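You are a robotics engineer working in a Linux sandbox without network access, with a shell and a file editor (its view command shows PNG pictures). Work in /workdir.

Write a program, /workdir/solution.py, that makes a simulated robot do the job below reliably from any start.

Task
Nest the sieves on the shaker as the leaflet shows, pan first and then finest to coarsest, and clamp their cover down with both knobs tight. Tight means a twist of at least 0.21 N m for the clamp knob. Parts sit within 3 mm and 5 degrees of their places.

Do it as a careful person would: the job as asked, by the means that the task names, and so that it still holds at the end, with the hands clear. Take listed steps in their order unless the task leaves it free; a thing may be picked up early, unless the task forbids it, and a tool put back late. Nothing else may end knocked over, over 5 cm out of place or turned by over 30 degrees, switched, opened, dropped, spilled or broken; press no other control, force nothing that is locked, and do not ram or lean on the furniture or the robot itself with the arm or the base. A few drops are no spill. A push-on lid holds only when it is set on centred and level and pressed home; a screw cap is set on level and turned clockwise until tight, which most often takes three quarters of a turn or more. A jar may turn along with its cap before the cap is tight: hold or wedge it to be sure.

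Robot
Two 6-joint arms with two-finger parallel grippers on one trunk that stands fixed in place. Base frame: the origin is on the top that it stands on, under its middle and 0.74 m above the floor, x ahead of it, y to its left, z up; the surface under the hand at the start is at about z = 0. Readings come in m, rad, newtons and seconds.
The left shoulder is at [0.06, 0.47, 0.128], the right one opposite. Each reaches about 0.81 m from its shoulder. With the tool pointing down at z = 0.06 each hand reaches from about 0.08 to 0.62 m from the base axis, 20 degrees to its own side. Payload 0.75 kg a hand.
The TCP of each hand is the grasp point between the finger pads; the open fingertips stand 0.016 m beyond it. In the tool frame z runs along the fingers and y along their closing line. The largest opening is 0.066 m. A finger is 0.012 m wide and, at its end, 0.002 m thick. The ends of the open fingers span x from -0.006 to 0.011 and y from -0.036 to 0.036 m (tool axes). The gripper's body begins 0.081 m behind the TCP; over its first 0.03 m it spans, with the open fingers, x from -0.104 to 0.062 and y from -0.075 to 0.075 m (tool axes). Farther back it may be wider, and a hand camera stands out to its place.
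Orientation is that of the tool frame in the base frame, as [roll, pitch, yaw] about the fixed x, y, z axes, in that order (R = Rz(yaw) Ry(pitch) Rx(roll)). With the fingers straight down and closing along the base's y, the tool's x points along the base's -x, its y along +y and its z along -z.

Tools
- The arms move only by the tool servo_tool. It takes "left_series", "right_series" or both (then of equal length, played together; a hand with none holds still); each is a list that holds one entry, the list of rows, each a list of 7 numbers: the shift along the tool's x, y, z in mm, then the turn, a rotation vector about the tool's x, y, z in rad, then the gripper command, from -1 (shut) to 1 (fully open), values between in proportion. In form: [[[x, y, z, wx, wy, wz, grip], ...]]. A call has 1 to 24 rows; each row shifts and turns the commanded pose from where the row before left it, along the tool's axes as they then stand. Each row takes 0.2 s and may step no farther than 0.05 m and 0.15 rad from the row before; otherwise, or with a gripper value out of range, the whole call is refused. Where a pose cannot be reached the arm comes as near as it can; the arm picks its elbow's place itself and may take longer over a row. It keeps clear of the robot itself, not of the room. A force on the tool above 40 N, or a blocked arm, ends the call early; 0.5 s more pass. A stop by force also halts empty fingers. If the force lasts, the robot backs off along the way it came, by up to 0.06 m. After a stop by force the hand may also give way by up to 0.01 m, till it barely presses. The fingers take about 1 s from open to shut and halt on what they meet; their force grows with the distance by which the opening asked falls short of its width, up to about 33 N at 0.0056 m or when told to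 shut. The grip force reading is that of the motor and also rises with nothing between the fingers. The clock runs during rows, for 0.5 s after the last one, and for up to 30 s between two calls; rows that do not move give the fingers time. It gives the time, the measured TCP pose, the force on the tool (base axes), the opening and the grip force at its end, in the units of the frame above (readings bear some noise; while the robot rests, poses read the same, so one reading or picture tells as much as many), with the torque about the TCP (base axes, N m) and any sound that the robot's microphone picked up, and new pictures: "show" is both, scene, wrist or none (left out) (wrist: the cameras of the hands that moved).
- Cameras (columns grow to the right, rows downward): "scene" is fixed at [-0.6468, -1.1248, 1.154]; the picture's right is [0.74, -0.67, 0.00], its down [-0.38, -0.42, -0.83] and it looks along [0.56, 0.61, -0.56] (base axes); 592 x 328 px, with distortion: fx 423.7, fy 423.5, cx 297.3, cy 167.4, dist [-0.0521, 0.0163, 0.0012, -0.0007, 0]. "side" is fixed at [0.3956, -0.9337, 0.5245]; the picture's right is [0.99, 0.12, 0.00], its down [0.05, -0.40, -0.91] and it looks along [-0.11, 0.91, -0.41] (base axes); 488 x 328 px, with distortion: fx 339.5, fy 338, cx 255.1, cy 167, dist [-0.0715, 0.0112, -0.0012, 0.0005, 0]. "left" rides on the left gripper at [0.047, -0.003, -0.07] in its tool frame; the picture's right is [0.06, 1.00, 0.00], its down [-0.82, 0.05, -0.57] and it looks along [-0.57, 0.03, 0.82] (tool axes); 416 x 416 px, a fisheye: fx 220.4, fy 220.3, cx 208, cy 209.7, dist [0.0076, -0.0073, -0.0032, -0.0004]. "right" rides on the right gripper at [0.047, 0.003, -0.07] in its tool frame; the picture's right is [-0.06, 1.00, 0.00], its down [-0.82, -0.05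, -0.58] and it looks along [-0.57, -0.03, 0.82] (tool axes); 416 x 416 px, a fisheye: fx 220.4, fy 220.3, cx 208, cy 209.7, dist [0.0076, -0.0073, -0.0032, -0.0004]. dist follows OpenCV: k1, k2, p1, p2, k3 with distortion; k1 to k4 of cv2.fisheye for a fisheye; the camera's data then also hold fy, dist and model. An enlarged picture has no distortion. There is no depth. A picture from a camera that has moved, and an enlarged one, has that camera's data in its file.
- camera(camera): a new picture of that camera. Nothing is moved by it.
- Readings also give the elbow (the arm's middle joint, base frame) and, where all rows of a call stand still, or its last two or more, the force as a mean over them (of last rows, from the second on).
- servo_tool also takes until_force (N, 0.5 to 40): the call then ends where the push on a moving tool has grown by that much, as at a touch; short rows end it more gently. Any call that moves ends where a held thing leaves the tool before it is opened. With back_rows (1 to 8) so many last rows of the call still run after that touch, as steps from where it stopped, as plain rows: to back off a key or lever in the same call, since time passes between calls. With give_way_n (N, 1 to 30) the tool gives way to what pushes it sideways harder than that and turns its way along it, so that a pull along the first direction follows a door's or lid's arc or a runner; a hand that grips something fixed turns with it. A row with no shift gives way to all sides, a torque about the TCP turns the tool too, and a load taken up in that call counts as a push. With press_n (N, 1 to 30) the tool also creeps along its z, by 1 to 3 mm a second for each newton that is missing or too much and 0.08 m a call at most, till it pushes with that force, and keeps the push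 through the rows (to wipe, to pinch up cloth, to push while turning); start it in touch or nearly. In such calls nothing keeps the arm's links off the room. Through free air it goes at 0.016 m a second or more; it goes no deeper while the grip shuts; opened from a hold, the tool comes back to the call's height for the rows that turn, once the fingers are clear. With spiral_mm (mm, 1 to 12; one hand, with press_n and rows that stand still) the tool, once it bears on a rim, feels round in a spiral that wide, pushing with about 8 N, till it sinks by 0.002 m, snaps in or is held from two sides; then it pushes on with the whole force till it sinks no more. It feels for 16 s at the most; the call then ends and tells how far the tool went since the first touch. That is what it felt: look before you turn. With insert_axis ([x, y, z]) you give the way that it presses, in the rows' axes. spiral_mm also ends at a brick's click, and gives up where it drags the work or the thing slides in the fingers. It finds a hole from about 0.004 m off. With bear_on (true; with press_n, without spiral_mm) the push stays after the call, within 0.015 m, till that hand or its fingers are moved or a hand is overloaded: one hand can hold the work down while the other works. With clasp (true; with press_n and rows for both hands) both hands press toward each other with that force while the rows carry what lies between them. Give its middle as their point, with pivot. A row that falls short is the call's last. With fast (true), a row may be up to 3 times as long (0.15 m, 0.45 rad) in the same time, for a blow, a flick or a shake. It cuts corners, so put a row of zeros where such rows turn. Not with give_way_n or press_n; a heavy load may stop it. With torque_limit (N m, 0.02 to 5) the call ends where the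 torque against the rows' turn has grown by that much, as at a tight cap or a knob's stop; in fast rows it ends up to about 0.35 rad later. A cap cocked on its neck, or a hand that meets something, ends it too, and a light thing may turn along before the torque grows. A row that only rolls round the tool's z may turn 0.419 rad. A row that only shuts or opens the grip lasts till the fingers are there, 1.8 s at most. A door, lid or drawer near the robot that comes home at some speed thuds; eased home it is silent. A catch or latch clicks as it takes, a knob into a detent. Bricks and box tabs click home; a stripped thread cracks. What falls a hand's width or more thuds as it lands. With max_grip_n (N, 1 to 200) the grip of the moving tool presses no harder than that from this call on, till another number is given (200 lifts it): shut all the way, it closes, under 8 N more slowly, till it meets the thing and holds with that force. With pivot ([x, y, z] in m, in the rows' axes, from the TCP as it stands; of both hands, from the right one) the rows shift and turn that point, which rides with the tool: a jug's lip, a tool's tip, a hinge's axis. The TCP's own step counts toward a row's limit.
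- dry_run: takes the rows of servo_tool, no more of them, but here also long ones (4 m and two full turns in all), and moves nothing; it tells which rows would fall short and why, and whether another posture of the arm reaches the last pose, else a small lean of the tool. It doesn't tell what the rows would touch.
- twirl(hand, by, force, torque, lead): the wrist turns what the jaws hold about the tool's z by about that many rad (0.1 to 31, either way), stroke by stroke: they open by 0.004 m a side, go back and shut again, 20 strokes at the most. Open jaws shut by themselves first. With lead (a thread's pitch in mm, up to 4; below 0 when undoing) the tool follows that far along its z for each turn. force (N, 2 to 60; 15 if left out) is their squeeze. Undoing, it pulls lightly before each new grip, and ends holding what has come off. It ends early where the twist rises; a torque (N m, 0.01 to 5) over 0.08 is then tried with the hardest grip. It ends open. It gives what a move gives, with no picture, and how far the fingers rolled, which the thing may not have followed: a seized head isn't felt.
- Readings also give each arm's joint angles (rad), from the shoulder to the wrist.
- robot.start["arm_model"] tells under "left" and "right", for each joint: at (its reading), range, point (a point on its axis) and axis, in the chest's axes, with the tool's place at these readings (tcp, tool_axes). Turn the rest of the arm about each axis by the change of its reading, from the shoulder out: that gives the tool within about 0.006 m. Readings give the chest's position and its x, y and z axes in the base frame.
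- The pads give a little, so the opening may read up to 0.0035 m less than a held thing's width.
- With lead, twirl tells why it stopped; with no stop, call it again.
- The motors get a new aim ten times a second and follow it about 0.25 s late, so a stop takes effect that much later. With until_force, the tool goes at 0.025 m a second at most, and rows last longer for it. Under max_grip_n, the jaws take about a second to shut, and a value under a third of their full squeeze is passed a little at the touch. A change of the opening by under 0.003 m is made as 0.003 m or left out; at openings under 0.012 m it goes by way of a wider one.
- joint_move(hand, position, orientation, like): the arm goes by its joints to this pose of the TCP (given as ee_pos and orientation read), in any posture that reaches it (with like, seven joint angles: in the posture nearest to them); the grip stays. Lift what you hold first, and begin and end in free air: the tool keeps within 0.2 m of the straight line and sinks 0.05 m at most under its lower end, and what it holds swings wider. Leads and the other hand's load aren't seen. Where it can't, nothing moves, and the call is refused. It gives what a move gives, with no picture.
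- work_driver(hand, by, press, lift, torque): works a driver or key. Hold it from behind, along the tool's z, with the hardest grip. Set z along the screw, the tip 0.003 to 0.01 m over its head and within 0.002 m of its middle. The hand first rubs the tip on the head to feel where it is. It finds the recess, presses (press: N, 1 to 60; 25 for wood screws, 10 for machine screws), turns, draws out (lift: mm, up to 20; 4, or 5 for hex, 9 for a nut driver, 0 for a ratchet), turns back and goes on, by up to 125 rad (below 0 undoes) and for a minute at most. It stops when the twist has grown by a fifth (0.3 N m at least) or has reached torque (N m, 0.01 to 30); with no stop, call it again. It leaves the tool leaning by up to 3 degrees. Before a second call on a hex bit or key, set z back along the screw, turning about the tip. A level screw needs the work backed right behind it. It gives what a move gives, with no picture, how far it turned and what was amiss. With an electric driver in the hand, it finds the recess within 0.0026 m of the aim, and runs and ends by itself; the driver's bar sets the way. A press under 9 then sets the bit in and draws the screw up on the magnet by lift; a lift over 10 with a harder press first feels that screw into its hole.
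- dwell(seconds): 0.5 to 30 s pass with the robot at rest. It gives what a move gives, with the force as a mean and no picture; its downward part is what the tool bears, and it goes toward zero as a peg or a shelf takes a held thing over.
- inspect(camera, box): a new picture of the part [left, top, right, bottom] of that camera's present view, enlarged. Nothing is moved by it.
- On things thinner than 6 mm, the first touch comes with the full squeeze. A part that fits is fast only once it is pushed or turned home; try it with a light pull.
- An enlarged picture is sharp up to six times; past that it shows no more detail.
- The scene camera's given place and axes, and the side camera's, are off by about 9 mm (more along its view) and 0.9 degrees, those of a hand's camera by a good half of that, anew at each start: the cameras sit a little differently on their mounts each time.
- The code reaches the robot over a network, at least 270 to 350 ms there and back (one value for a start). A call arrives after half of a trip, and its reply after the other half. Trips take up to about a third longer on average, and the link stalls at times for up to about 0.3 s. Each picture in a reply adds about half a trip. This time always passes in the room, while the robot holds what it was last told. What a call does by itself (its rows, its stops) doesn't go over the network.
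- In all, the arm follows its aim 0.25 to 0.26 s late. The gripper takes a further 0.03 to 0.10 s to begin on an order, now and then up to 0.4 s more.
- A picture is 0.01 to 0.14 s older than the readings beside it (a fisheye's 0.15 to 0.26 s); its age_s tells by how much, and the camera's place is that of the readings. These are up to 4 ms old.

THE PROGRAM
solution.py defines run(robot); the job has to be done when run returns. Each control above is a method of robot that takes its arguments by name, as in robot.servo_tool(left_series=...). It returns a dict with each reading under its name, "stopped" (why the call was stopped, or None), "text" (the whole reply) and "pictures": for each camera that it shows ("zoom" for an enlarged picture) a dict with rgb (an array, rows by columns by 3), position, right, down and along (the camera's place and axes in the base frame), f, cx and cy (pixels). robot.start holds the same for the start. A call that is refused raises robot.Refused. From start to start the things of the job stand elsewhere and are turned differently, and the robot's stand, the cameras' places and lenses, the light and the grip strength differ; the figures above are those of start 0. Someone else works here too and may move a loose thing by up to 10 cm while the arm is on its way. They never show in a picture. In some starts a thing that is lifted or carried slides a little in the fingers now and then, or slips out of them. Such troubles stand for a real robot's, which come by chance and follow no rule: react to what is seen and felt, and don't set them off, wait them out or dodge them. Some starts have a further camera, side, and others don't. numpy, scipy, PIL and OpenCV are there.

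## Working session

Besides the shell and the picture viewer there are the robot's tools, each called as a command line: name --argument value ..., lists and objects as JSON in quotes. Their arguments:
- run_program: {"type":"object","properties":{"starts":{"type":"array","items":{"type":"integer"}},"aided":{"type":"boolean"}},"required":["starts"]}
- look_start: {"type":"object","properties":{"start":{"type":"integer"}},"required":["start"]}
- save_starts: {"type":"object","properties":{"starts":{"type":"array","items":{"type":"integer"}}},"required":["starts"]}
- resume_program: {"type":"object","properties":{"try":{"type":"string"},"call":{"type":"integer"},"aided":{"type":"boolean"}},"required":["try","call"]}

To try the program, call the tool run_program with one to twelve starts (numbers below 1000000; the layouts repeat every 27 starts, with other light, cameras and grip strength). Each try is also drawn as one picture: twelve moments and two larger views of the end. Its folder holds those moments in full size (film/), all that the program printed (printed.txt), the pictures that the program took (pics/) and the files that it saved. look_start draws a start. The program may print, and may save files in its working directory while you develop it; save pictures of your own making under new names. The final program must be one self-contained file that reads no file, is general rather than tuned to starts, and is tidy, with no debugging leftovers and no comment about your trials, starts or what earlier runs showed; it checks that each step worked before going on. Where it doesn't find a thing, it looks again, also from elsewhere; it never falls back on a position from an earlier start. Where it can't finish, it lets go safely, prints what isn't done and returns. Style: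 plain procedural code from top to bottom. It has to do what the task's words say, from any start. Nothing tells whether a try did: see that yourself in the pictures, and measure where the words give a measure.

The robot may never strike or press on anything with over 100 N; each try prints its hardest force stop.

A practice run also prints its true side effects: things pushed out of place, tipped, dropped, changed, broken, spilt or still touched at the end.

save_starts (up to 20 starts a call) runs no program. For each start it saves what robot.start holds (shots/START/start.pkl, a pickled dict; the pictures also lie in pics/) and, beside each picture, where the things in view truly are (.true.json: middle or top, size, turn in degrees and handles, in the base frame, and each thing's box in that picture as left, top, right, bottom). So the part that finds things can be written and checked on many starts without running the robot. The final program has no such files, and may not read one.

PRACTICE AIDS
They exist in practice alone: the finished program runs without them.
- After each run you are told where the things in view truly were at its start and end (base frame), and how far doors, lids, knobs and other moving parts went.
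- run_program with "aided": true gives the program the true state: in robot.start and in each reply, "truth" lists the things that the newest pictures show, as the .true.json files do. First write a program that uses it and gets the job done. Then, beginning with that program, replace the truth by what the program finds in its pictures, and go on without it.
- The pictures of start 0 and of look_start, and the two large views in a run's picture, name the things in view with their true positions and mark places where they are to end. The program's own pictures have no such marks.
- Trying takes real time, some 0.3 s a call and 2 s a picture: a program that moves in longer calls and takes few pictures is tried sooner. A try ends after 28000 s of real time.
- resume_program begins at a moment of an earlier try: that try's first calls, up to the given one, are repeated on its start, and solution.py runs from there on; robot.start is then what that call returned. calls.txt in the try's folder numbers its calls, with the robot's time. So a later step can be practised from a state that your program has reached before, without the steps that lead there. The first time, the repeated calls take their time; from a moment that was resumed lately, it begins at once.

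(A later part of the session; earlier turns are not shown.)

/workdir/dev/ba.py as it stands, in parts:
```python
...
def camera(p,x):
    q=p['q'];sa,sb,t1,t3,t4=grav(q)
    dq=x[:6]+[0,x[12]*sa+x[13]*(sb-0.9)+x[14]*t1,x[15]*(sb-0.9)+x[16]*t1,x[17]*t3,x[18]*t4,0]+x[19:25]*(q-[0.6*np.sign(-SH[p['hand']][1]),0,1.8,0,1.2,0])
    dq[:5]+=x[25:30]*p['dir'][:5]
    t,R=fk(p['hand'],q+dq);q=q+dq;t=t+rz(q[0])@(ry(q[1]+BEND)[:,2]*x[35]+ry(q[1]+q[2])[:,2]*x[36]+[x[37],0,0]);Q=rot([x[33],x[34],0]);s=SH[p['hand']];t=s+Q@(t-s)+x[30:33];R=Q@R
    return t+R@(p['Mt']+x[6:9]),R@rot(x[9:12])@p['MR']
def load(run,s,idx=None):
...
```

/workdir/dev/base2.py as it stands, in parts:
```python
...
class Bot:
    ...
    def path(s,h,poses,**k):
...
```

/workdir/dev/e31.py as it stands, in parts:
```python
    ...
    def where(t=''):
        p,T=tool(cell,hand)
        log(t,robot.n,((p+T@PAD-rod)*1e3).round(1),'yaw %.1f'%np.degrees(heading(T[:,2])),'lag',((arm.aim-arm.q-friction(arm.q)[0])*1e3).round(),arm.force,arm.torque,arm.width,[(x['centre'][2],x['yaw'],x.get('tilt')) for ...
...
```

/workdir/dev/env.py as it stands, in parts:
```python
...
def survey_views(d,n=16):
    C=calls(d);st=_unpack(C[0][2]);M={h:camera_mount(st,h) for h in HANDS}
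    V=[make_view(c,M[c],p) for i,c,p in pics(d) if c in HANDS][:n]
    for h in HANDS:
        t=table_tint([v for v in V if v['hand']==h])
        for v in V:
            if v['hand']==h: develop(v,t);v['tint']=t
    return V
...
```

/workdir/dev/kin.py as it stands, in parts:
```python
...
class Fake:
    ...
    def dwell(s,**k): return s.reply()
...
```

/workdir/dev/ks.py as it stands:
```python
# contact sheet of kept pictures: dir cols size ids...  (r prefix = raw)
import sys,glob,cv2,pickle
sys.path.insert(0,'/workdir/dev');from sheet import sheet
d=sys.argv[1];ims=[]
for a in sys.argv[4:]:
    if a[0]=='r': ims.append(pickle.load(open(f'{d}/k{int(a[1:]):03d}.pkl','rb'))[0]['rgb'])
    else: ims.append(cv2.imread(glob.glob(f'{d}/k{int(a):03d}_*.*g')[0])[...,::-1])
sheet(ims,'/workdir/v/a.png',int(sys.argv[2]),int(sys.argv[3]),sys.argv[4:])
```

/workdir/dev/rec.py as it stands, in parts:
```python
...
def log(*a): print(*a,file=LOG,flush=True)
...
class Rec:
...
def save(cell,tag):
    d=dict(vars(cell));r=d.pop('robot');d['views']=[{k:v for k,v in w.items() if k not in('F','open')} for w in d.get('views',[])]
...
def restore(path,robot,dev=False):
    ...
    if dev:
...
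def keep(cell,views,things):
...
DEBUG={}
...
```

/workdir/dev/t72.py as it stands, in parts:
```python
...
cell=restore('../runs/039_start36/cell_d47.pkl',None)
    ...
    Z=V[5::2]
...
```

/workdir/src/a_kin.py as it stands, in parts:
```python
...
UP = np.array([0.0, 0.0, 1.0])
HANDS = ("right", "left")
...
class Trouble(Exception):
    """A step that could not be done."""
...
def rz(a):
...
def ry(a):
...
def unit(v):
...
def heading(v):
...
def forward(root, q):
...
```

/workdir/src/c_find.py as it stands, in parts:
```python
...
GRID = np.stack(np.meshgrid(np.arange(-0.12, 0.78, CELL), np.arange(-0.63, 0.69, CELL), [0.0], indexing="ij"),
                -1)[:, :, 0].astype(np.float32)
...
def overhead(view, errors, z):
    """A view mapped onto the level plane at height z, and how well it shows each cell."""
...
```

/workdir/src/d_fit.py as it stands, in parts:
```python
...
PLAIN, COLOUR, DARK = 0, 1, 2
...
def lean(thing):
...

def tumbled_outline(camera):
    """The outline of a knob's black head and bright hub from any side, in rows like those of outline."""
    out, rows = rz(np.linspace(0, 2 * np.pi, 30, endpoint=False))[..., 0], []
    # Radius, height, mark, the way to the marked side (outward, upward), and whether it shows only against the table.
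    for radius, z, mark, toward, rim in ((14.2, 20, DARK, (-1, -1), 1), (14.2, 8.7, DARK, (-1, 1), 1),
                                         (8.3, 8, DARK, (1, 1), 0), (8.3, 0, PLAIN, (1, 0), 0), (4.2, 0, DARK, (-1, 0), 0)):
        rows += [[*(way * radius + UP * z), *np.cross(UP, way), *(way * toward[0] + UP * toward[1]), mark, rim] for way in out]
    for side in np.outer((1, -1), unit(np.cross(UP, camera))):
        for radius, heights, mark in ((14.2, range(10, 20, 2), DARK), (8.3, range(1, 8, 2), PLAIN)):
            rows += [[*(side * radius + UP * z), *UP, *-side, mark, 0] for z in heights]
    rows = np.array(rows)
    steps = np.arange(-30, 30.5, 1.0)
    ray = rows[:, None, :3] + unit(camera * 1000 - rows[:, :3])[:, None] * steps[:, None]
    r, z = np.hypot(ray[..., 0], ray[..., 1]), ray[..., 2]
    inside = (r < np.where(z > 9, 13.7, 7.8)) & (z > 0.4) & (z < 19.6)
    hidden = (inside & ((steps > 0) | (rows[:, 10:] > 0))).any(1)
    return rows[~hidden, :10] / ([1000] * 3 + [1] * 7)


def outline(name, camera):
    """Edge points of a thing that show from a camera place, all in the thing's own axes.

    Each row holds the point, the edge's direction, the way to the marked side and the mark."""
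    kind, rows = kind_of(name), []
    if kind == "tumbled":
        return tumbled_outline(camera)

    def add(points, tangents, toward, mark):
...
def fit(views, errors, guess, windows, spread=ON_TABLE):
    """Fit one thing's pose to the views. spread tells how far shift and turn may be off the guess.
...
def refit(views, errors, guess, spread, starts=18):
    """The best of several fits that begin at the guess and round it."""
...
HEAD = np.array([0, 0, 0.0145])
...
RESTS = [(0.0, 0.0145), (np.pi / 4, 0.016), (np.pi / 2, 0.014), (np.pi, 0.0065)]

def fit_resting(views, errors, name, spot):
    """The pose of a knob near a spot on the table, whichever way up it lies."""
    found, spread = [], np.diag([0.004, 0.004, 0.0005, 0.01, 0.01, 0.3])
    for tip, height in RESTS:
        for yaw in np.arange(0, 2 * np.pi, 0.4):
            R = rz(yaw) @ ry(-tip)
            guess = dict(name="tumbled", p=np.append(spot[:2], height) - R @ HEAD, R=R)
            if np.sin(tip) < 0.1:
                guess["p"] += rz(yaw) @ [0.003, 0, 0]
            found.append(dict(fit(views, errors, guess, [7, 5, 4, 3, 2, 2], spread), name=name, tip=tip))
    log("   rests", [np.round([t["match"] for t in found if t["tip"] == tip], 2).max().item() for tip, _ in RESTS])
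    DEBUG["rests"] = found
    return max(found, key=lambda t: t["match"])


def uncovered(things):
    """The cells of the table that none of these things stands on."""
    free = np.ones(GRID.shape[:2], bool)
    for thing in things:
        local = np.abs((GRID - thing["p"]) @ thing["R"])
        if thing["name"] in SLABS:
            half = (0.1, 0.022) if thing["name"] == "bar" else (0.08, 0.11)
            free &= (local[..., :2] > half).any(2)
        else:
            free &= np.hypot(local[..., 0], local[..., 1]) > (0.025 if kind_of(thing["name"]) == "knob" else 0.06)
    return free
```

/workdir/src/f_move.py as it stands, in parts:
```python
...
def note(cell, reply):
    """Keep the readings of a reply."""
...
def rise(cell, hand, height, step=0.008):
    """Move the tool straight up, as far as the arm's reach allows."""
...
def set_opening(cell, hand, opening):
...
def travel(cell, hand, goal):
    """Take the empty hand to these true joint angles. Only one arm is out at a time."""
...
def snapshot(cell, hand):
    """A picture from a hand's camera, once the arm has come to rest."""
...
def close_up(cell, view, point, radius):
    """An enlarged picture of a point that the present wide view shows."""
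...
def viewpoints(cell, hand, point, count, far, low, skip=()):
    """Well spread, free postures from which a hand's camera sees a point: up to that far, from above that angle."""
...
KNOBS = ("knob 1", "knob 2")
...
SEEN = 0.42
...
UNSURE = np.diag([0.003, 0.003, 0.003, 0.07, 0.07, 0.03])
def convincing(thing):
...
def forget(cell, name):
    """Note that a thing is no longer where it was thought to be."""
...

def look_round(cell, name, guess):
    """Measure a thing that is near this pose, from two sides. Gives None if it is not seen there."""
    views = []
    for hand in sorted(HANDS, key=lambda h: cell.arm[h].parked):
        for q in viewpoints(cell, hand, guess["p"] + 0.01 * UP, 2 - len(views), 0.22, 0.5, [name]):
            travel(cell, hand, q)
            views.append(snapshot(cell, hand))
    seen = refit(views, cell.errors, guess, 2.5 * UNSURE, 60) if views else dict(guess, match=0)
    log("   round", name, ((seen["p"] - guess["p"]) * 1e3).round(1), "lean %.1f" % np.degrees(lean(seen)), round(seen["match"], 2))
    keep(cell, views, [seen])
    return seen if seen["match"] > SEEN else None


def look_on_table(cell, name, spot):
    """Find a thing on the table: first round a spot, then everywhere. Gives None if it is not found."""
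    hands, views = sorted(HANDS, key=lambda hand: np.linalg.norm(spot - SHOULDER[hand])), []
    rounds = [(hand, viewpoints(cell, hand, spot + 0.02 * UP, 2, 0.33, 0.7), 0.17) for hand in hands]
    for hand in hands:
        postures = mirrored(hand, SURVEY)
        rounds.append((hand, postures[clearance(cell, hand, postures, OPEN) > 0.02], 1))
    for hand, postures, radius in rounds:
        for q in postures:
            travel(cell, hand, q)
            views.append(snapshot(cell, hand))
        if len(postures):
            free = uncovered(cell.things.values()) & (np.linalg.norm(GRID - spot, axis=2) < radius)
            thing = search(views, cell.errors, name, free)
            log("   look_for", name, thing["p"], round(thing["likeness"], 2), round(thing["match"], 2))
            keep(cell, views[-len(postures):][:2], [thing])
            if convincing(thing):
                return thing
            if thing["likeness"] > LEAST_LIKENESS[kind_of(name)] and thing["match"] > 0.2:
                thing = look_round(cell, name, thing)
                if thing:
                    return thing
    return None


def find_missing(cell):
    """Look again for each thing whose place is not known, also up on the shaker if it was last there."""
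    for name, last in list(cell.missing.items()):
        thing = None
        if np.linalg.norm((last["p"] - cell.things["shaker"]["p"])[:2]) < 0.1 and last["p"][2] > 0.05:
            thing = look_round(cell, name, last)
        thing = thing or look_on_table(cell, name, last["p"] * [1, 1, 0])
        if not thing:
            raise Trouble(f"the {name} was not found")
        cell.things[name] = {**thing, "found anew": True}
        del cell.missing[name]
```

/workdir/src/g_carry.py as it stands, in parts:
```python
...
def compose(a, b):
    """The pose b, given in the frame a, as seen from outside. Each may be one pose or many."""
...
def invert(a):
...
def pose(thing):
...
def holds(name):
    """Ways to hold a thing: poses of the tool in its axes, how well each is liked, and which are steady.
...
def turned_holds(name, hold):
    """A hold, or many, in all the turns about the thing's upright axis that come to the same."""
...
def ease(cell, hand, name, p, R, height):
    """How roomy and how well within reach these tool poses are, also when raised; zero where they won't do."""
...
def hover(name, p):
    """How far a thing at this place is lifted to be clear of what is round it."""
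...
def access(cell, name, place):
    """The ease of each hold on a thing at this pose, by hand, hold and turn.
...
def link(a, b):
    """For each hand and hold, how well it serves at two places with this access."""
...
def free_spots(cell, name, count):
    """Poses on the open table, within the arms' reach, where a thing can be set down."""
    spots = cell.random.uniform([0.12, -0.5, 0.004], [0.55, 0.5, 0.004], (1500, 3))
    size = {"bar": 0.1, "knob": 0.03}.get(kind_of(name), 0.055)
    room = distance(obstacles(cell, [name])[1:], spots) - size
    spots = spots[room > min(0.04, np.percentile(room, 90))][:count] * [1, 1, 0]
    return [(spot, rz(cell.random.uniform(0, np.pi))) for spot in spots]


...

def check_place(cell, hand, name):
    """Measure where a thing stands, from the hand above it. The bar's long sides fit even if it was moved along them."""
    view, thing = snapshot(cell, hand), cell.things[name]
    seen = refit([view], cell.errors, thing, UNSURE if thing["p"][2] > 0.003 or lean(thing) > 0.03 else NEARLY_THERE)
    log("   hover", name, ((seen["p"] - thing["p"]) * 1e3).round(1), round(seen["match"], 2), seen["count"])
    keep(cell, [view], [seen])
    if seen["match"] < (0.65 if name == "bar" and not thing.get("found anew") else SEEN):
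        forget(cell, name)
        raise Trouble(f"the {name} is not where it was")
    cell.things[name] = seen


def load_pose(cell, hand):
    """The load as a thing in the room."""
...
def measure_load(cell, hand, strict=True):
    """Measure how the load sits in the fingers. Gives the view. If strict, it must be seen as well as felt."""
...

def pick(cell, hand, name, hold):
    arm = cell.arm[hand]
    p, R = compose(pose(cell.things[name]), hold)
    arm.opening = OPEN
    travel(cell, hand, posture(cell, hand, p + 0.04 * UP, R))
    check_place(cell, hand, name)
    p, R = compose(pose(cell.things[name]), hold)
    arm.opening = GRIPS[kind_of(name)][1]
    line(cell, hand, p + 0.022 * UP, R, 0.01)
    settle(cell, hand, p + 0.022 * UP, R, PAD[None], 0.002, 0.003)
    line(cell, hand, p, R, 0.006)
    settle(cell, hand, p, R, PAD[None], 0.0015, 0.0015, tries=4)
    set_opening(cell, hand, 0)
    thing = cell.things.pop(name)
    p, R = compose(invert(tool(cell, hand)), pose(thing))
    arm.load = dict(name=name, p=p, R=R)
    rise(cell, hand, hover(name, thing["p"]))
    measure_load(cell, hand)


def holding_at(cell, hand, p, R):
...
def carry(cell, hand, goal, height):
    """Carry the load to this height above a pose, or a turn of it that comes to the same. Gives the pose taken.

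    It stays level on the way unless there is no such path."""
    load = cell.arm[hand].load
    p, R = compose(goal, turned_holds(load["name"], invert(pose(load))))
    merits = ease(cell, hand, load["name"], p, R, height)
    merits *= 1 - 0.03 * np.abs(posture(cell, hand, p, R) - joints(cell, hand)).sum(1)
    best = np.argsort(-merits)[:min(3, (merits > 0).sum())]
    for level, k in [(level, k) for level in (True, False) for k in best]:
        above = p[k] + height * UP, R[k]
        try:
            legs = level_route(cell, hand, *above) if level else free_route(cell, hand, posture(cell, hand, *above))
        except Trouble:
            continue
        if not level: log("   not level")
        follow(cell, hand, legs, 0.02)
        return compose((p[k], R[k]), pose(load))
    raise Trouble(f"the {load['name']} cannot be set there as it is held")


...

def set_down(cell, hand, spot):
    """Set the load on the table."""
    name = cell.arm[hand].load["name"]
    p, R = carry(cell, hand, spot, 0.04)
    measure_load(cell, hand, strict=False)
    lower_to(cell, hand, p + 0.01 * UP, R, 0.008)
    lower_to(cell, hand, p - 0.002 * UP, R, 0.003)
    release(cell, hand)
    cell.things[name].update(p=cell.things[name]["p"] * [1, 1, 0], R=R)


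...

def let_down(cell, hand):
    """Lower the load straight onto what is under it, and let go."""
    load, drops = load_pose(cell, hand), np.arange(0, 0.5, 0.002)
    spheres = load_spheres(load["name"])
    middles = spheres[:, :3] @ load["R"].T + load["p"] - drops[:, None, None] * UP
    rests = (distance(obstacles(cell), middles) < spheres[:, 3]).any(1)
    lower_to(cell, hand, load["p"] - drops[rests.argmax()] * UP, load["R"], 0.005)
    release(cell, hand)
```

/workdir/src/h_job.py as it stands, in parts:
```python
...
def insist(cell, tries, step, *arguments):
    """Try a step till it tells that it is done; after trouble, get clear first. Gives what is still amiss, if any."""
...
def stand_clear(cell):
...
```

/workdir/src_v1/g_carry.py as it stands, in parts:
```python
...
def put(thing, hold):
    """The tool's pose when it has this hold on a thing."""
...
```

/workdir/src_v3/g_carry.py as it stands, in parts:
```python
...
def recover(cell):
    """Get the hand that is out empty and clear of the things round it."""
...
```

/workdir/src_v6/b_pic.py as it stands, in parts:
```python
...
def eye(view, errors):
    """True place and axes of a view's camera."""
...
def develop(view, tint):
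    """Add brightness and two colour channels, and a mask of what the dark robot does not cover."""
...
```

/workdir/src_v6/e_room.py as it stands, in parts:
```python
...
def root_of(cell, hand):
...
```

View /workdir/v/a.png

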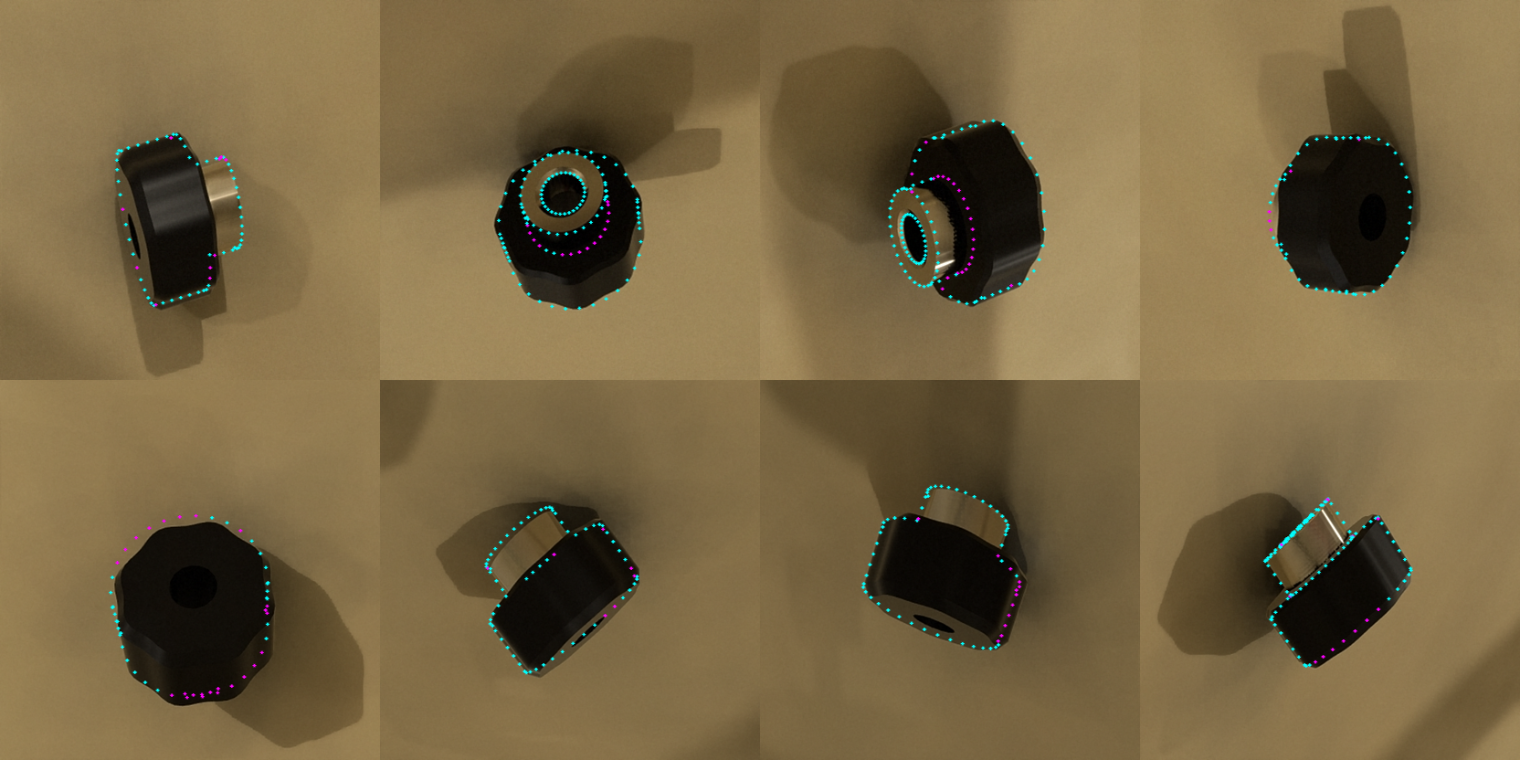

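```bash
cd /workdir; python - <<'E'
p='src/d_fit.py';s=open(p).read()
i,j=s.index('def tumbled_outline'),s.index('def outline(')
s=s[:i]+'''def tumbled_outline(camera):
    """The outline of a knob's black head and bright hub from any side, in rows like those of outline."""
    out, rows = rz(np.linspace(0, 2 * np.pi, 30, endpoint=False))[..., 0], []
    for radius, z, mark, upward in ((14.2, 20, DARK, -1), (14.2, 8.7, DARK, 1), (8.3, 0, PLAIN, 0), (4.2, 0, DARK, 0)):
        rows += [[*(way * radius + UP * z), *np.cross(UP, way), *(UP * upward - way), mark] for way in out]
    for side in np.outer((1, -1), unit(np.cross(UP, camera))):
        for radius, heights, mark in ((14.2, range(10, 20, 2), DARK), (8.3, range(1, 7, 2), PLAIN)):
            rows += [[*(side * radius + UP * z), *UP, *-side, mark] for z in heights]
    rows, steps = np.array(rows), np.arange(-30, 31)
    ray = rows[:, None, :3] + unit(camera * 1000 - rows[:, :3])[:, None] * steps[:, None]
    radius, z = np.hypot(ray[..., 0], ray[..., 1]), ray[..., 2]
    inside = (radius < np.where(z > 9, 13.7, 7.8)) & (z > 0.4) & (z < 19.6)
    # The head's edges show only where nothing of the knob lies behind them either.
    hidden = (inside & ((steps > 0) | (rows[:, 2:3] > 8))).any(1)
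    return rows[~hidden] / ([1000] * 3 + [1] * 7)


'''+s[j:]
i,j=s.index('def fit_resting'),s.index('def uncovered')
s=s[:i]+'''def fit_resting(views, errors, name, spot):
    """The pose of a knob near a spot on the table, whichever way up it lies; in doubt, upright."""
    found, spread = [], np.diag([0.004, 0.004, 0.0005, 0.01, 0.01, 0.3])
    for tip, height in RESTS:
        for yaw in np.arange(0, 2 * np.pi, 0.45):
            R, aside = rz(yaw) @ ry(-tip), rz(yaw)[:, 0] * 0.003 * (np.sin(tip) < 0.1)
            guess = dict(name="tumbled", p=np.append(spot[:2], height) + aside - R @ HEAD, R=R)
            found.append(dict(fit(views, errors, guess, [7, 5, 4, 3, 2, 2], spread), name=name, tip=tip))
    log("   rests", [np.round([t["match"] for t in found if t["tip"] == tip], 2).max().item() for tip, _ in RESTS])
    DEBUG["rests"] = found
    return max(found, key=lambda t: t["match"] - 0.04 * (t["tip"] > 0))


'''+s[j:]
s=s.replace('''        local = np.abs((GRID - thing["p"]) @ thing["R"])
''','''        local = np.abs((GRID - thing["p"]) @ rz(heading(thing["R"][:, 0])))
''')
open(p,'w').write(s)

p='src/f_move.py';s=open(p).read()
i,j=s.index('def look_round'),s.index('def look_on_table')
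s=s[:i]+'''def near_views(cell, name, point, count):
    """Views of a thing at this point from several sides, one by one, while the hand is still there."""
    for hand in sorted(HANDS, key=lambda h: cell.arm[h].parked):
        postures = viewpoints(cell, hand, point + 0.01 * UP, count, 0.22, 0.5, [name])
        count -= len(postures)
        for q in postures:
            travel(cell, hand, q)
            yield snapshot(cell, hand)


def look_round(cell, name, guess):
    """Measure a thing that is near this pose, from two sides. Gives None if it is not seen there."""
    views = list(near_views(cell, name, guess["p"], 2))
    seen = refit(views, cell.errors, guess, 2.5 * UNSURE, 60) if views else dict(guess, match=0)
    log("   round", name, ((seen["p"] - guess["p"]) * 1e3).round(1), "lean %.1f" % np.degrees(lean(seen)), round(seen["match"], 2))
    keep(cell, views, [seen])
    return seen if seen["match"] > SEEN else None


def look_at_knob(cell, name, spot):
    """See which way up a knob at this spot lies. Gives None if that is not clear."""
    views = [close_up(cell, view, spot + 0.012 * UP, 0.03) for view in near_views(cell, name, spot, 4)]
    seen = fit_resting(views, cell.errors, name, spot)
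    log("   rest", name, seen["p"], np.degrees(seen["tip"]), round(seen["match"], 2))
    keep(cell, views, [dict(seen, name="tumbled")])
    if seen["match"] < 0.48:
        return None
    return seen if seen["tip"] else dict(seen, p=seen["p"] * [1, 1, 0], R=np.eye(3))


'''+s[j:]
s=s.replace('''            if convincing(thing):
                return thing
            if thing["likeness"] >''','''            knob = name in KNOBS and thing["likeness"] > 0.35 and look_at_knob(cell, name, thing["p"])
            if knob or convincing(thing):
                return knob or thing
            if thing["likeness"] >''')
open(p,'w').write(s)

p='src/g_carry.py';s=open(p).read()
s=s.replace('''def pick(cell, hand, name, hold):
''','''def pick(cell, hand, name, hold, look=True):
''').replace('''    check_place(cell, hand, name)
    p, R =''','''    if look:
        check_place(cell, hand, name)
    p, R =''').replace('''    rise(cell, hand, hover(name, thing["p"]))
    measure_load(cell, hand)
''','''    rise(cell, hand, hover(name, thing["p"]))
    if look:
        measure_load(cell, hand)
''').replace('''def set_down(cell, hand, spot):''','''def set_down(cell, hand, spot, look=True):''').replace('''    measure_load(cell, hand, strict=False)
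''','''    if look:
        measure_load(cell, hand, strict=False)
''').replace('''    It stays level on the way unless there is no such path."""''','''    A level load stays level on the way unless there is no such path."""''').replace('''    for level, k in [(level, k) for level in (True, False) for k in best]:
''','''    for level, k in [(level, k) for level in (load_pose(cell, hand)["R"][2, 2] > 0.9, False) for k in best]:
''')
s=s.replace('''def let_down(cell, hand):''','''def stand_up(cell, name):
    """Take a toppled knob by its head, swing it toward upright about the pads, and set it down in the open.

    It is carried as if the way it is to lie next were upright."""
    knob, (ways, _, steady), options = cell.things[name], holds(name), []
    middle = np.maximum(knob["p"] + knob["R"] @ HEAD, [-np.inf, -np.inf, 0.0115])
    p, R = (part[:, ::36] for part in turned_holds(name, ways))
    spots = [(spot, access(cell, name, spot)) for spot in free_spots(cell, name, 12)]
    for swing in [knob["tip"] - tip for tip, _ in RESTS if tip <= knob["tip"]]:
        for yaw in np.arange(0, 2 * np.pi, 0.3) if knob["tip"] > 3 else [heading(-knob["R"][:, 2])]:
            axes = rz(yaw) @ ry(-swing)
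            grasps = compose((middle - axes @ HEAD, axes), (p, R))
            here = np.array([ease(cell, hand, name, *grasps, 0.04) for hand in HANDS]) * steady[:, None]
            here *= grasps[1][..., 2, 2] < -0.64
            for spot, there in spots:
                merits = link(here, there)
                k, way = np.unravel_index(merits.argmax(), merits.shape)
                at = way, here[k, way].argmax()
                options.append((merits.max() * (0.15 + swing), HANDS[k], spot, (p[at], R[at]), (grasps[0][at], grasps[1][at]), swing))
    merit, hand, spot, hold, grasp, swing = max(options, key=lambda option: option[0])
    if merit <= 0:
        raise Trouble(f"the {name} has fallen out of reach")
    log("stand up", name, hand, "merit %.4f" % merit, "swing", np.degrees(swing), "tilt", np.degrees(np.arcsin(hold[1][0, 2])), "call", cell.robot.n)
    pick(cell, hand, name, compose(invert(pose(knob)), grasp), look=False)
    cell.arm[hand].load.update(zip(("p", "R"), invert(hold)))
    set_down(cell, hand, spot, look=False)
    forget(cell, name)


def find_all(cell):
    """Find whatever is missing, and stand toppled knobs up."""
    for _ in range(8):
        find_missing(cell)
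        toppled = [name for name in KNOBS if cell.things[name].get("tip")]
        if not toppled:
            return
        stand_up(cell, toppled[0])
    raise Trouble("a knob does not stay upright")


def let_down(cell, hand):''')
open(p,'w').write(s)
p='src/h_job.py';s=open(p).read()
s=s.replace("    find_missing(cell)\n","    find_all(cell)\n")
open(p,'w').write(s)
E
grep -n "find_all\|find_missing" src/*.py; cd dev; python t72.py | grep -v "^knob"; cd ..; cat > dev/x5.py <<'E'
def knob_truth(cell):
    return [(x['centre'],x['tilt']) for x in cell.robot.camera(camera='scene').get('truth') or [] if 'knob' in x['name']]
_stand_up=stand_up
def stand_up(cell,name):
    _stand_up(cell,name);log('@',knob_truth(cell))
def run(robot):
    robot=Rec(robot);cell=restore('../039_start36/cell_d47.pkl',robot);note(cell,robot.dwell(seconds=0.5));cell.n0=370
    for name in KNOBS: forget(cell,name)
    log(insist(cell,3,lambda c:find_all(c) or True));log('@',knob_truth(cell));stand_clear(cell);note(cell,robot.dwell(seconds=0.5));save(cell,'up')
E
./b.sh x5
```

```text
src/f_move.py:332:def find_missing(cell):
src/g_carry.py:301:def find_all(cell):
src/g_carry.py:304:        find_missing(cell)
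src/h_job.py:309:    find_all(cell)
src/h_job.py:317:    find_all(cell)
src/h_job.py:330:    find_all(cell)
   rests [0.54, 0.56, 0.76, 0.4]
(0, 1, 2, 3) [ 0.3967 -0.2757  0.0135] [90.1283 -4.9959] 0.76 6.1s
   rests [0.5, 0.56, 0.76, 0.37]
(0, 1, 2) [ 0.3965 -0.2756  0.0136] [ 90.4343 -30.729 ] 0.76 4.7s
   rests [0.53, 0.59, 0.76, 0.39]
(0, 1) [ 0.3965 -0.2752  0.0137] [ 90.9756 -51.606 ] 0.76 3.2s
   rests [0.59, 0.65, 0.75, 0.39]
(2, 3) [ 0.3967 -0.2758  0.0136] [ 89.3517 107.6907] 0.75 3.2s
   rests [0.54, 0.56, 0.76, 0.4]
reverse 0.5581626155531375
   rests [0.44, 0.65, 0.42, 0.37]
(0, 1, 2, 3) [0.295  0.2575 0.0119] [ 45.132  -23.9277] 0.65 6.2s
   rests [0.45, 0.61, 0.44, 0.4]
(0, 1, 2) [0.295  0.2578 0.0119] [ 44.4615 -21.0608] 0.61 4.6s
   rests [0.46, 0.57, 0.47, 0.38]
(0, 1) [0.2959 0.2575 0.0127] [ 46.17   -35.7444] 0.57 3.1s
   rests [0.44, 0.72, 0.45, 0.36]
(2, 3) [0.2947 0.2573 0.0117] [ 44.6932 -23.6286] 0.72 3.1s
   rests [0.44, 0.65, 0.42, 0.37]
reverse 0.42161934748405155
```

resume_program --try "039_start36" --call 370 --aided true

```text
start 36: the program ran to its end; ended at 1104 s after 174 calls; force stops 0; side effects: none; picture: runs/041_start36/film.png
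truly, at the start (base frame, m): catch pan middle [0.582, -0.299, 0.015], turned 162.0 degrees; nesting sieve middle [0.233, 0.464, 0.015], turned 145.0 degrees; nesting sieve middle [0.282, -0.218, 0.015], turned 16.0 degrees; nesting sieve middle [0.406, 0.288, 0.015], turned 72.0 degrees; nesting sieve middle [0.297, -0.394, 0.015], turned 177.0 degrees; nesting sieve middle [0.239, 0.29, 0.015], turned 168.0 degrees; nest cover middle [0.474, 0.468, 0.015], turned 98.0 degrees; clamp bar middle [0.164, -0.009, 0.006], turned -108.0 degrees; clamp knob middle [0.302, 0.044, 0.011], turned -4.0 degrees; clamp knob middle [0.326, -0.061, 0.011], turned 27.0 degrees; leaflet middle [0.656, 0.373, 0.133], turned -88.0 degrees
truly, at the end (base frame, m): catch pan middle [0.435, 0.09, 0.082], turned -140.0 degrees; nesting sieve middle [0.436, 0.091, 0.104], turned 22.0 degrees; nesting sieve middle [0.435, 0.091, 0.126], turned -84.0 degrees; nesting sieve middle [0.435, 0.091, 0.148], turned 102.0 degrees; nesting sieve middle [0.435, 0.09, 0.17], turned -99.0 degrees; nesting sieve middle [0.435, 0.09, 0.192], turned 79.0 degrees; nest cover middle [0.435, 0.09, 0.217], turned 50.0 degrees; clamp bar middle [0.434, 0.091, 0.217], turned -90.0 degrees; clamp knob middle [0.268, 0.053, 0.011], turned 63.0 degrees; clamp knob middle [0.501, -0.448, 0.011], turned -148.0 degrees; leaflet middle [0.656, 0.373, 0.133], turned -88.0 degrees
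```

```bash
cd /workdir; grep -v "^      k" runs/041*/log.txt | cut -c1-200
```

```text
   look_for knob 1 [ 0.3981 -0.2791 -0.    ] 0.65 0.47
   rests [0.58, 0.54, 0.75, 0.31]
   rest knob 1 [ 0.3917 -0.2663  0.0136] 90.0 0.75
   look_for knob 2 [ 0.2931  0.2587 -0.    ] 0.85 0.61
   rests [0.45, 0.69, 0.42, 0.31]
   rest knob 2 [0.3017 0.2545 0.005 ] 45.0 0.69
stand up knob 1 right merit 0.0339 swing 45.0 tilt -25.000000000000004 call 55
   not level
@ [([0.291, 0.259, 0.013], 47), ([0.476, -0.152, 0.013], 47)]
   look_for knob 1 [ 0.4798 -0.154   0.    ] 0.8 0.59
   rests [0.5, 0.71, 0.5, 0.36]
   rest knob 1 [ 0.4696 -0.153   0.0048] 45.0 0.71
stand up knob 1 right merit 0.0281 swing 45.0 tilt -29.999999999999996 call 94
   not level
@ [([0.291, 0.259, 0.013], 47), ([0.501, -0.448, 0.011], 0)]
   look_for knob 1 [ 0.5003 -0.4504 -0.    ] 0.91 0.67
   rests [0.8, 0.65, 0.55, 0.38]
   rest knob 1 [ 0.5006 -0.4505 -0.0008] 0.0 0.8
stand up knob 2 left merit 0.0304 swing 45.0 tilt -29.999999999999996 call 131
   not level
@ [([0.268, 0.053, 0.011], 0), ([0.501, -0.448, 0.011], 0)]
   look_for knob 2 [ 0.2706  0.0528 -0.    ] 0.88 0.8
   rests [0.64, 0.62, 0.5, 0.34]
   rest knob 2 [0.2711 0.0525 0.0003] 0.0 0.64
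None
@ [([0.268, 0.053, 0.011], 0), ([0.501, -0.448, 0.011], 0)]
SAVED up call 544 clock 1104.2
```

```bash
cd /workdir; ls runs/041_start36/k*.jpg | tail -14 | tr '\n' ' '; cd dev; python ks.py ../runs/041_start36 4 380 21 22 23 24 27 28 29 30
```

```text
runs/041_start36/k017_tumbled.jpg runs/041_start36/k018_tumbled.jpg runs/041_start36/k019_knob1.jpg runs/041_start36/k020_knob1.jpg runs/041_start36/k021_tumbled.jpg runs/041_start36/k022_tumbled.jpg runs/041_start36/k023_tumbled.jpg runs/041_start36/k024_tumbled.jpg runs/041_start36/k025_knob2.jpg runs/041_start36/k026_knob2.jpg runs/041_start36/k027_tumbled.jpg runs/041_start36/k028_tumbled.jpg runs/041_start36/k029_tumbled.jpg runs/041_start36/k030_tumbled.jpg 
```

View /workdir/v/a.png

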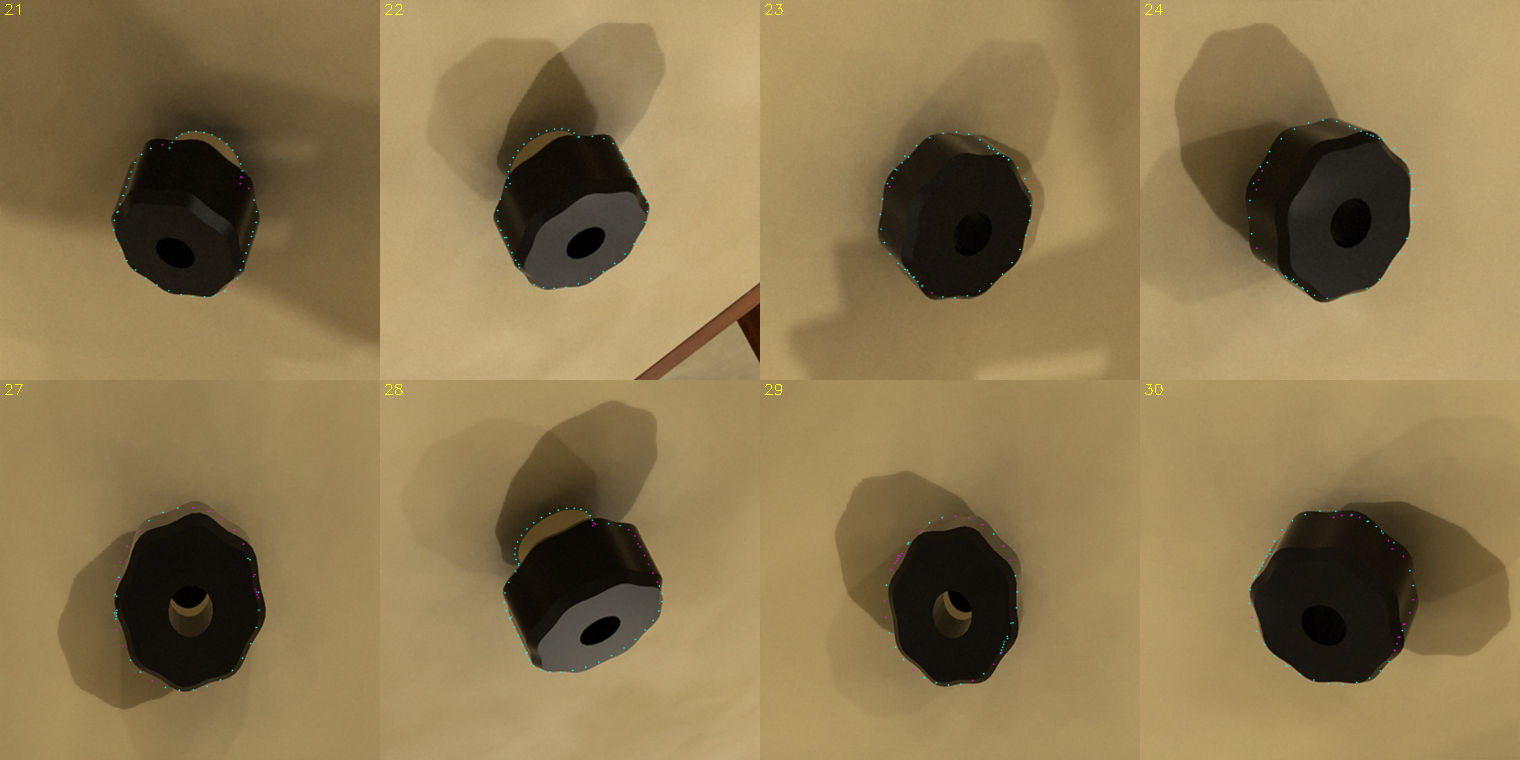

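```bash
cd /workdir; python - <<'E'
p='src/d_fit.py';s=open(p).read()
s=s.replace('''    for radius, z, mark, upward in ((14.2, 20, DARK, -1), (14.2, 8.7, DARK, 1), (8.3, 0, PLAIN, 0), (4.2, 0, DARK, 0)):
''','''    for radius, z, mark, upward in ((14.2, 20, DARK, -1), (14.2, 8.7, DARK, 1), (8.3, 0, PLAIN, 0),
                                    (4.2, 0, DARK, 0), (4.2, 21, PLAIN, 0)):
''').replace('''    # The head's edges show only where nothing of the knob lies behind them either.
    hidden = (inside & ((steps > 0) | (rows[:, 2:3] > 8))).any(1)''','''    # The head's rims show only where nothing of the knob lies behind them either.
    hidden = (inside & ((steps > 0) | (radius[:, steps == 0] > 14))).any(1)''')
open(p,'w').write(s)
E
cd dev; cat > t75.py <<'E'
exec(open('/workdir/dev/env.py').read())
d=sys.argv[1]
import glob
ids=[int(f.split('/k')[-1][:3]) for f in sorted(glob.glob(d+'/k*_tumbled.jpg'))]
for i in range(0,len(ids),4):
    V=[]
    for k in ids[i:i+4]:
        v,things,errors,tint=pickle.load(open(d+'/k%03d.pkl'%k,'rb'));V.append(develop(v,tint[v['hand']]))
    t=things[0];print(ids[i],np.degrees(t['tip']),end='');fit_resting(V,errors,'knob 1',t['p']+t['R']@HEAD+[0.002,-0.002,0])
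E
python t75.py ../runs/041_start36; cat > t76.py <<'E'
exec(open('/workdir/dev/env.py').read())
GRID = np.stack(np.meshgrid(np.arange(-0.3, 0.95, 0.004), np.arange(-0.9, 0.9, 0.004), [0.0], indexing="ij"),-1)[:, :, 0].astype(np.float32)
ims=[]
for d in sys.argv[1:]:
    V=survey_views(d);e=restore(d+'/cell_0.pkl',None).errors
    L=[overhead(dict(v,F=v['rgb'].astype(np.float32)),e[v['hand']],0) for v in V]
    im=(sum(F*w[...,None] for F,w in L)/(sum(w for _,w in L)+1e-3)[...,None]).astype(np.uint8).copy()
    cv2.rectangle(im,(100,105),(350,212),(255,0,0),1);ims.append(cv2.resize(im[::-1,::-1],None,fx=1.7,fy=1.7))
cv2.imwrite('/workdir/v/a.png',np.hstack(ims)[...,::-1])
E
python t76.py ../runs/038_start36 ../runs/038_start40
```

```text
3 90.0   rests [0.5, 0.46, 0.74, 0.32]
9 45.0   rests [0.41, 0.7, 0.41, 0.3]
15 45.0   rests [0.45, 0.71, 0.48, 0.36]
21 0.0   rests [0.82, 0.55, 0.53, 0.38]
27 0.0   rests [0.69, 0.49, 0.48, 0.38]
```

View /workdir/v/a.png

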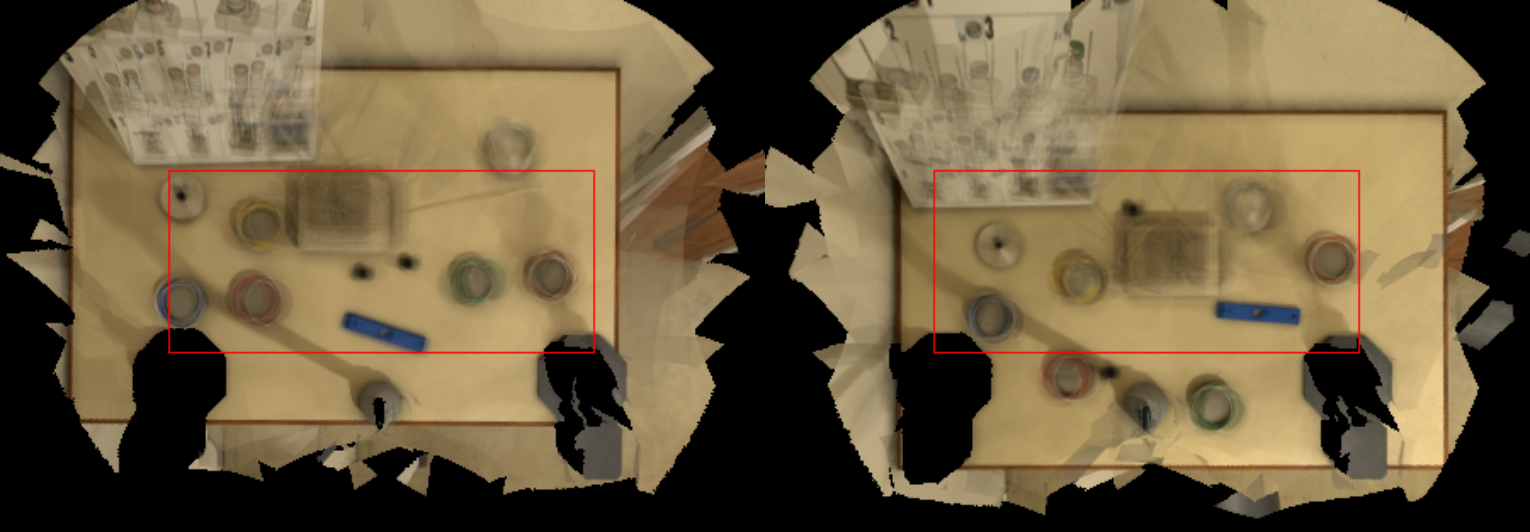

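```bash
cd /workdir; python - <<'E'
p='src/g_carry.py';s=open(p).read()
s=s.replace('''    spots = cell.random.uniform([0.12, -0.5, 0.004], [0.55, 0.5, 0.004], (1500, 3))
''','''    y = cell.things["shaker"]["p"][1]
    spots = cell.random.uniform([0.12, max(y - 0.51, -0.5), 0.004], [0.55, min(y + 0.51, 0.5), 0.004], (1500, 3))
''')
open(p,'w').write(s)
E
cat > dev/x6.py <<'E'
def knob_truth(cell):
    return [(x['centre'],x['tilt']) for x in cell.robot.camera(camera='scene').get('truth') or [] if 'knob' in x['name']]
_stand_up=stand_up
def stand_up(cell,name):
    _stand_up(cell,name);log('@ after stand up',knob_truth(cell))
_follow=follow
class Dropped(Exception): pass
def drop_seat(cell,hand,goal):
    global follow
    def cut(cell,hand,legs,step):
        global follow
        follow=_follow
        Q=np.vstack(legs);P=forward(root_of(cell,hand),Q)[0];s=np.cumsum([0,*np.linalg.norm(np.diff(P,axis=0),axis=1)])
        n=np.searchsorted(s,cell.random.uniform(0.03,0.17));m=np.searchsorted(s,s[min(n,len(s)-1)]+0.03)
        follow(cell,hand,[Q[:n+1]],step);arm=cell.arm[hand];log('@ drop at',load_pose(cell,hand)['p'])
        arm.opening=arm.sent=0.036;follow(cell,hand,[Q[n:m+1]],0.015,strict=False);set_opening(cell,hand,0)
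        log('@ fell',knob_truth(cell));raise Trouble('dropped')
    follow=cut
    carry(cell,hand,goal,0.04)
def cycle(cell,name):
    try: put(cell,name,drop_seat)
    except Trouble as e: log('TROUBLE',e);recover(cell)
    amiss=insist(cell,4,lambda c:find_all(c) or True);log('@ end',amiss,knob_truth(cell),[cell.things[n]['p'] for n in KNOBS if n in cell.things])
    note(cell,cell.robot.dwell(seconds=0.5));save(cell,'d%d'%cell.robot.n)
    return amiss
def run(robot):
    robot=Rec(robot);cell=restore('../038_start47/cell_9.pkl',robot);note(cell,robot.dwell(seconds=0.5));cell.n0=323
    for i in range(10):
        if cycle(cell,KNOBS[i%2]): break
E
./b.sh x6
```

```text
(no output)
```

resume_program --try "038_start47" --call 323 --aided true

```text
start 47: the program ran to its end; ended at 2842 s after 1019 calls; force stops 0; side effects: none; picture: runs/042_start47/film.png
truly, at the start (base frame, m): catch pan middle [0.484, -0.259, 0.015], turned -61.0 degrees; nesting sieve middle [0.243, 0.407, 0.015], turned 132.0 degrees; nesting sieve middle [0.152, -0.15, 0.015], turned -143.0 degrees; nesting sieve middle [0.442, 0.261, 0.015], turned 96.0 degrees; nesting sieve middle [0.222, -0.322, 0.015], turned -97.0 degrees; nesting sieve middle [0.299, 0.247, 0.015], turned 42.0 degrees; nest cover middle [0.442, 0.392, 0.015], turned 93.0 degrees; clamp bar middle [0.237, 0.04, 0.006], turned 75.0 degrees; clamp knob middle [0.431, -0.135, 0.011], turned -13.0 degrees; clamp knob middle [0.34, -0.219, 0.011], turned -112.0 degrees; leaflet middle [0.621, 0.439, 0.133], turned -93.0 degrees
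truly, at the end (base frame, m): catch pan middle [0.435, 0.04, 0.082], turned -9.0 degrees; nesting sieve middle [0.435, 0.039, 0.104], turned 46.0 degrees; nesting sieve middle [0.435, 0.039, 0.126], turned 103.0 degrees; nesting sieve middle [0.435, 0.039, 0.148], turned 166.0 degrees; nesting sieve middle [0.435, 0.04, 0.17], turned 10.0 degrees; nesting sieve middle [0.436, 0.039, 0.192], turned 71.0 degrees; nest cover middle [0.437, 0.04, 0.217], turned 43.0 degrees; clamp bar middle [0.436, 0.039, 0.217], turned 90.0 degrees; clamp knob middle [0.332, 0.065, 0.014], turned 138.0 degrees; clamp knob middle [0.402, -0.255, 0.011], turned -26.0 degrees; lab stool middle [0.25, 0.25, -0.437], turned 105.0 degrees; leaflet middle [0.621, 0.439, 0.133], turned -93.0 degrees
```

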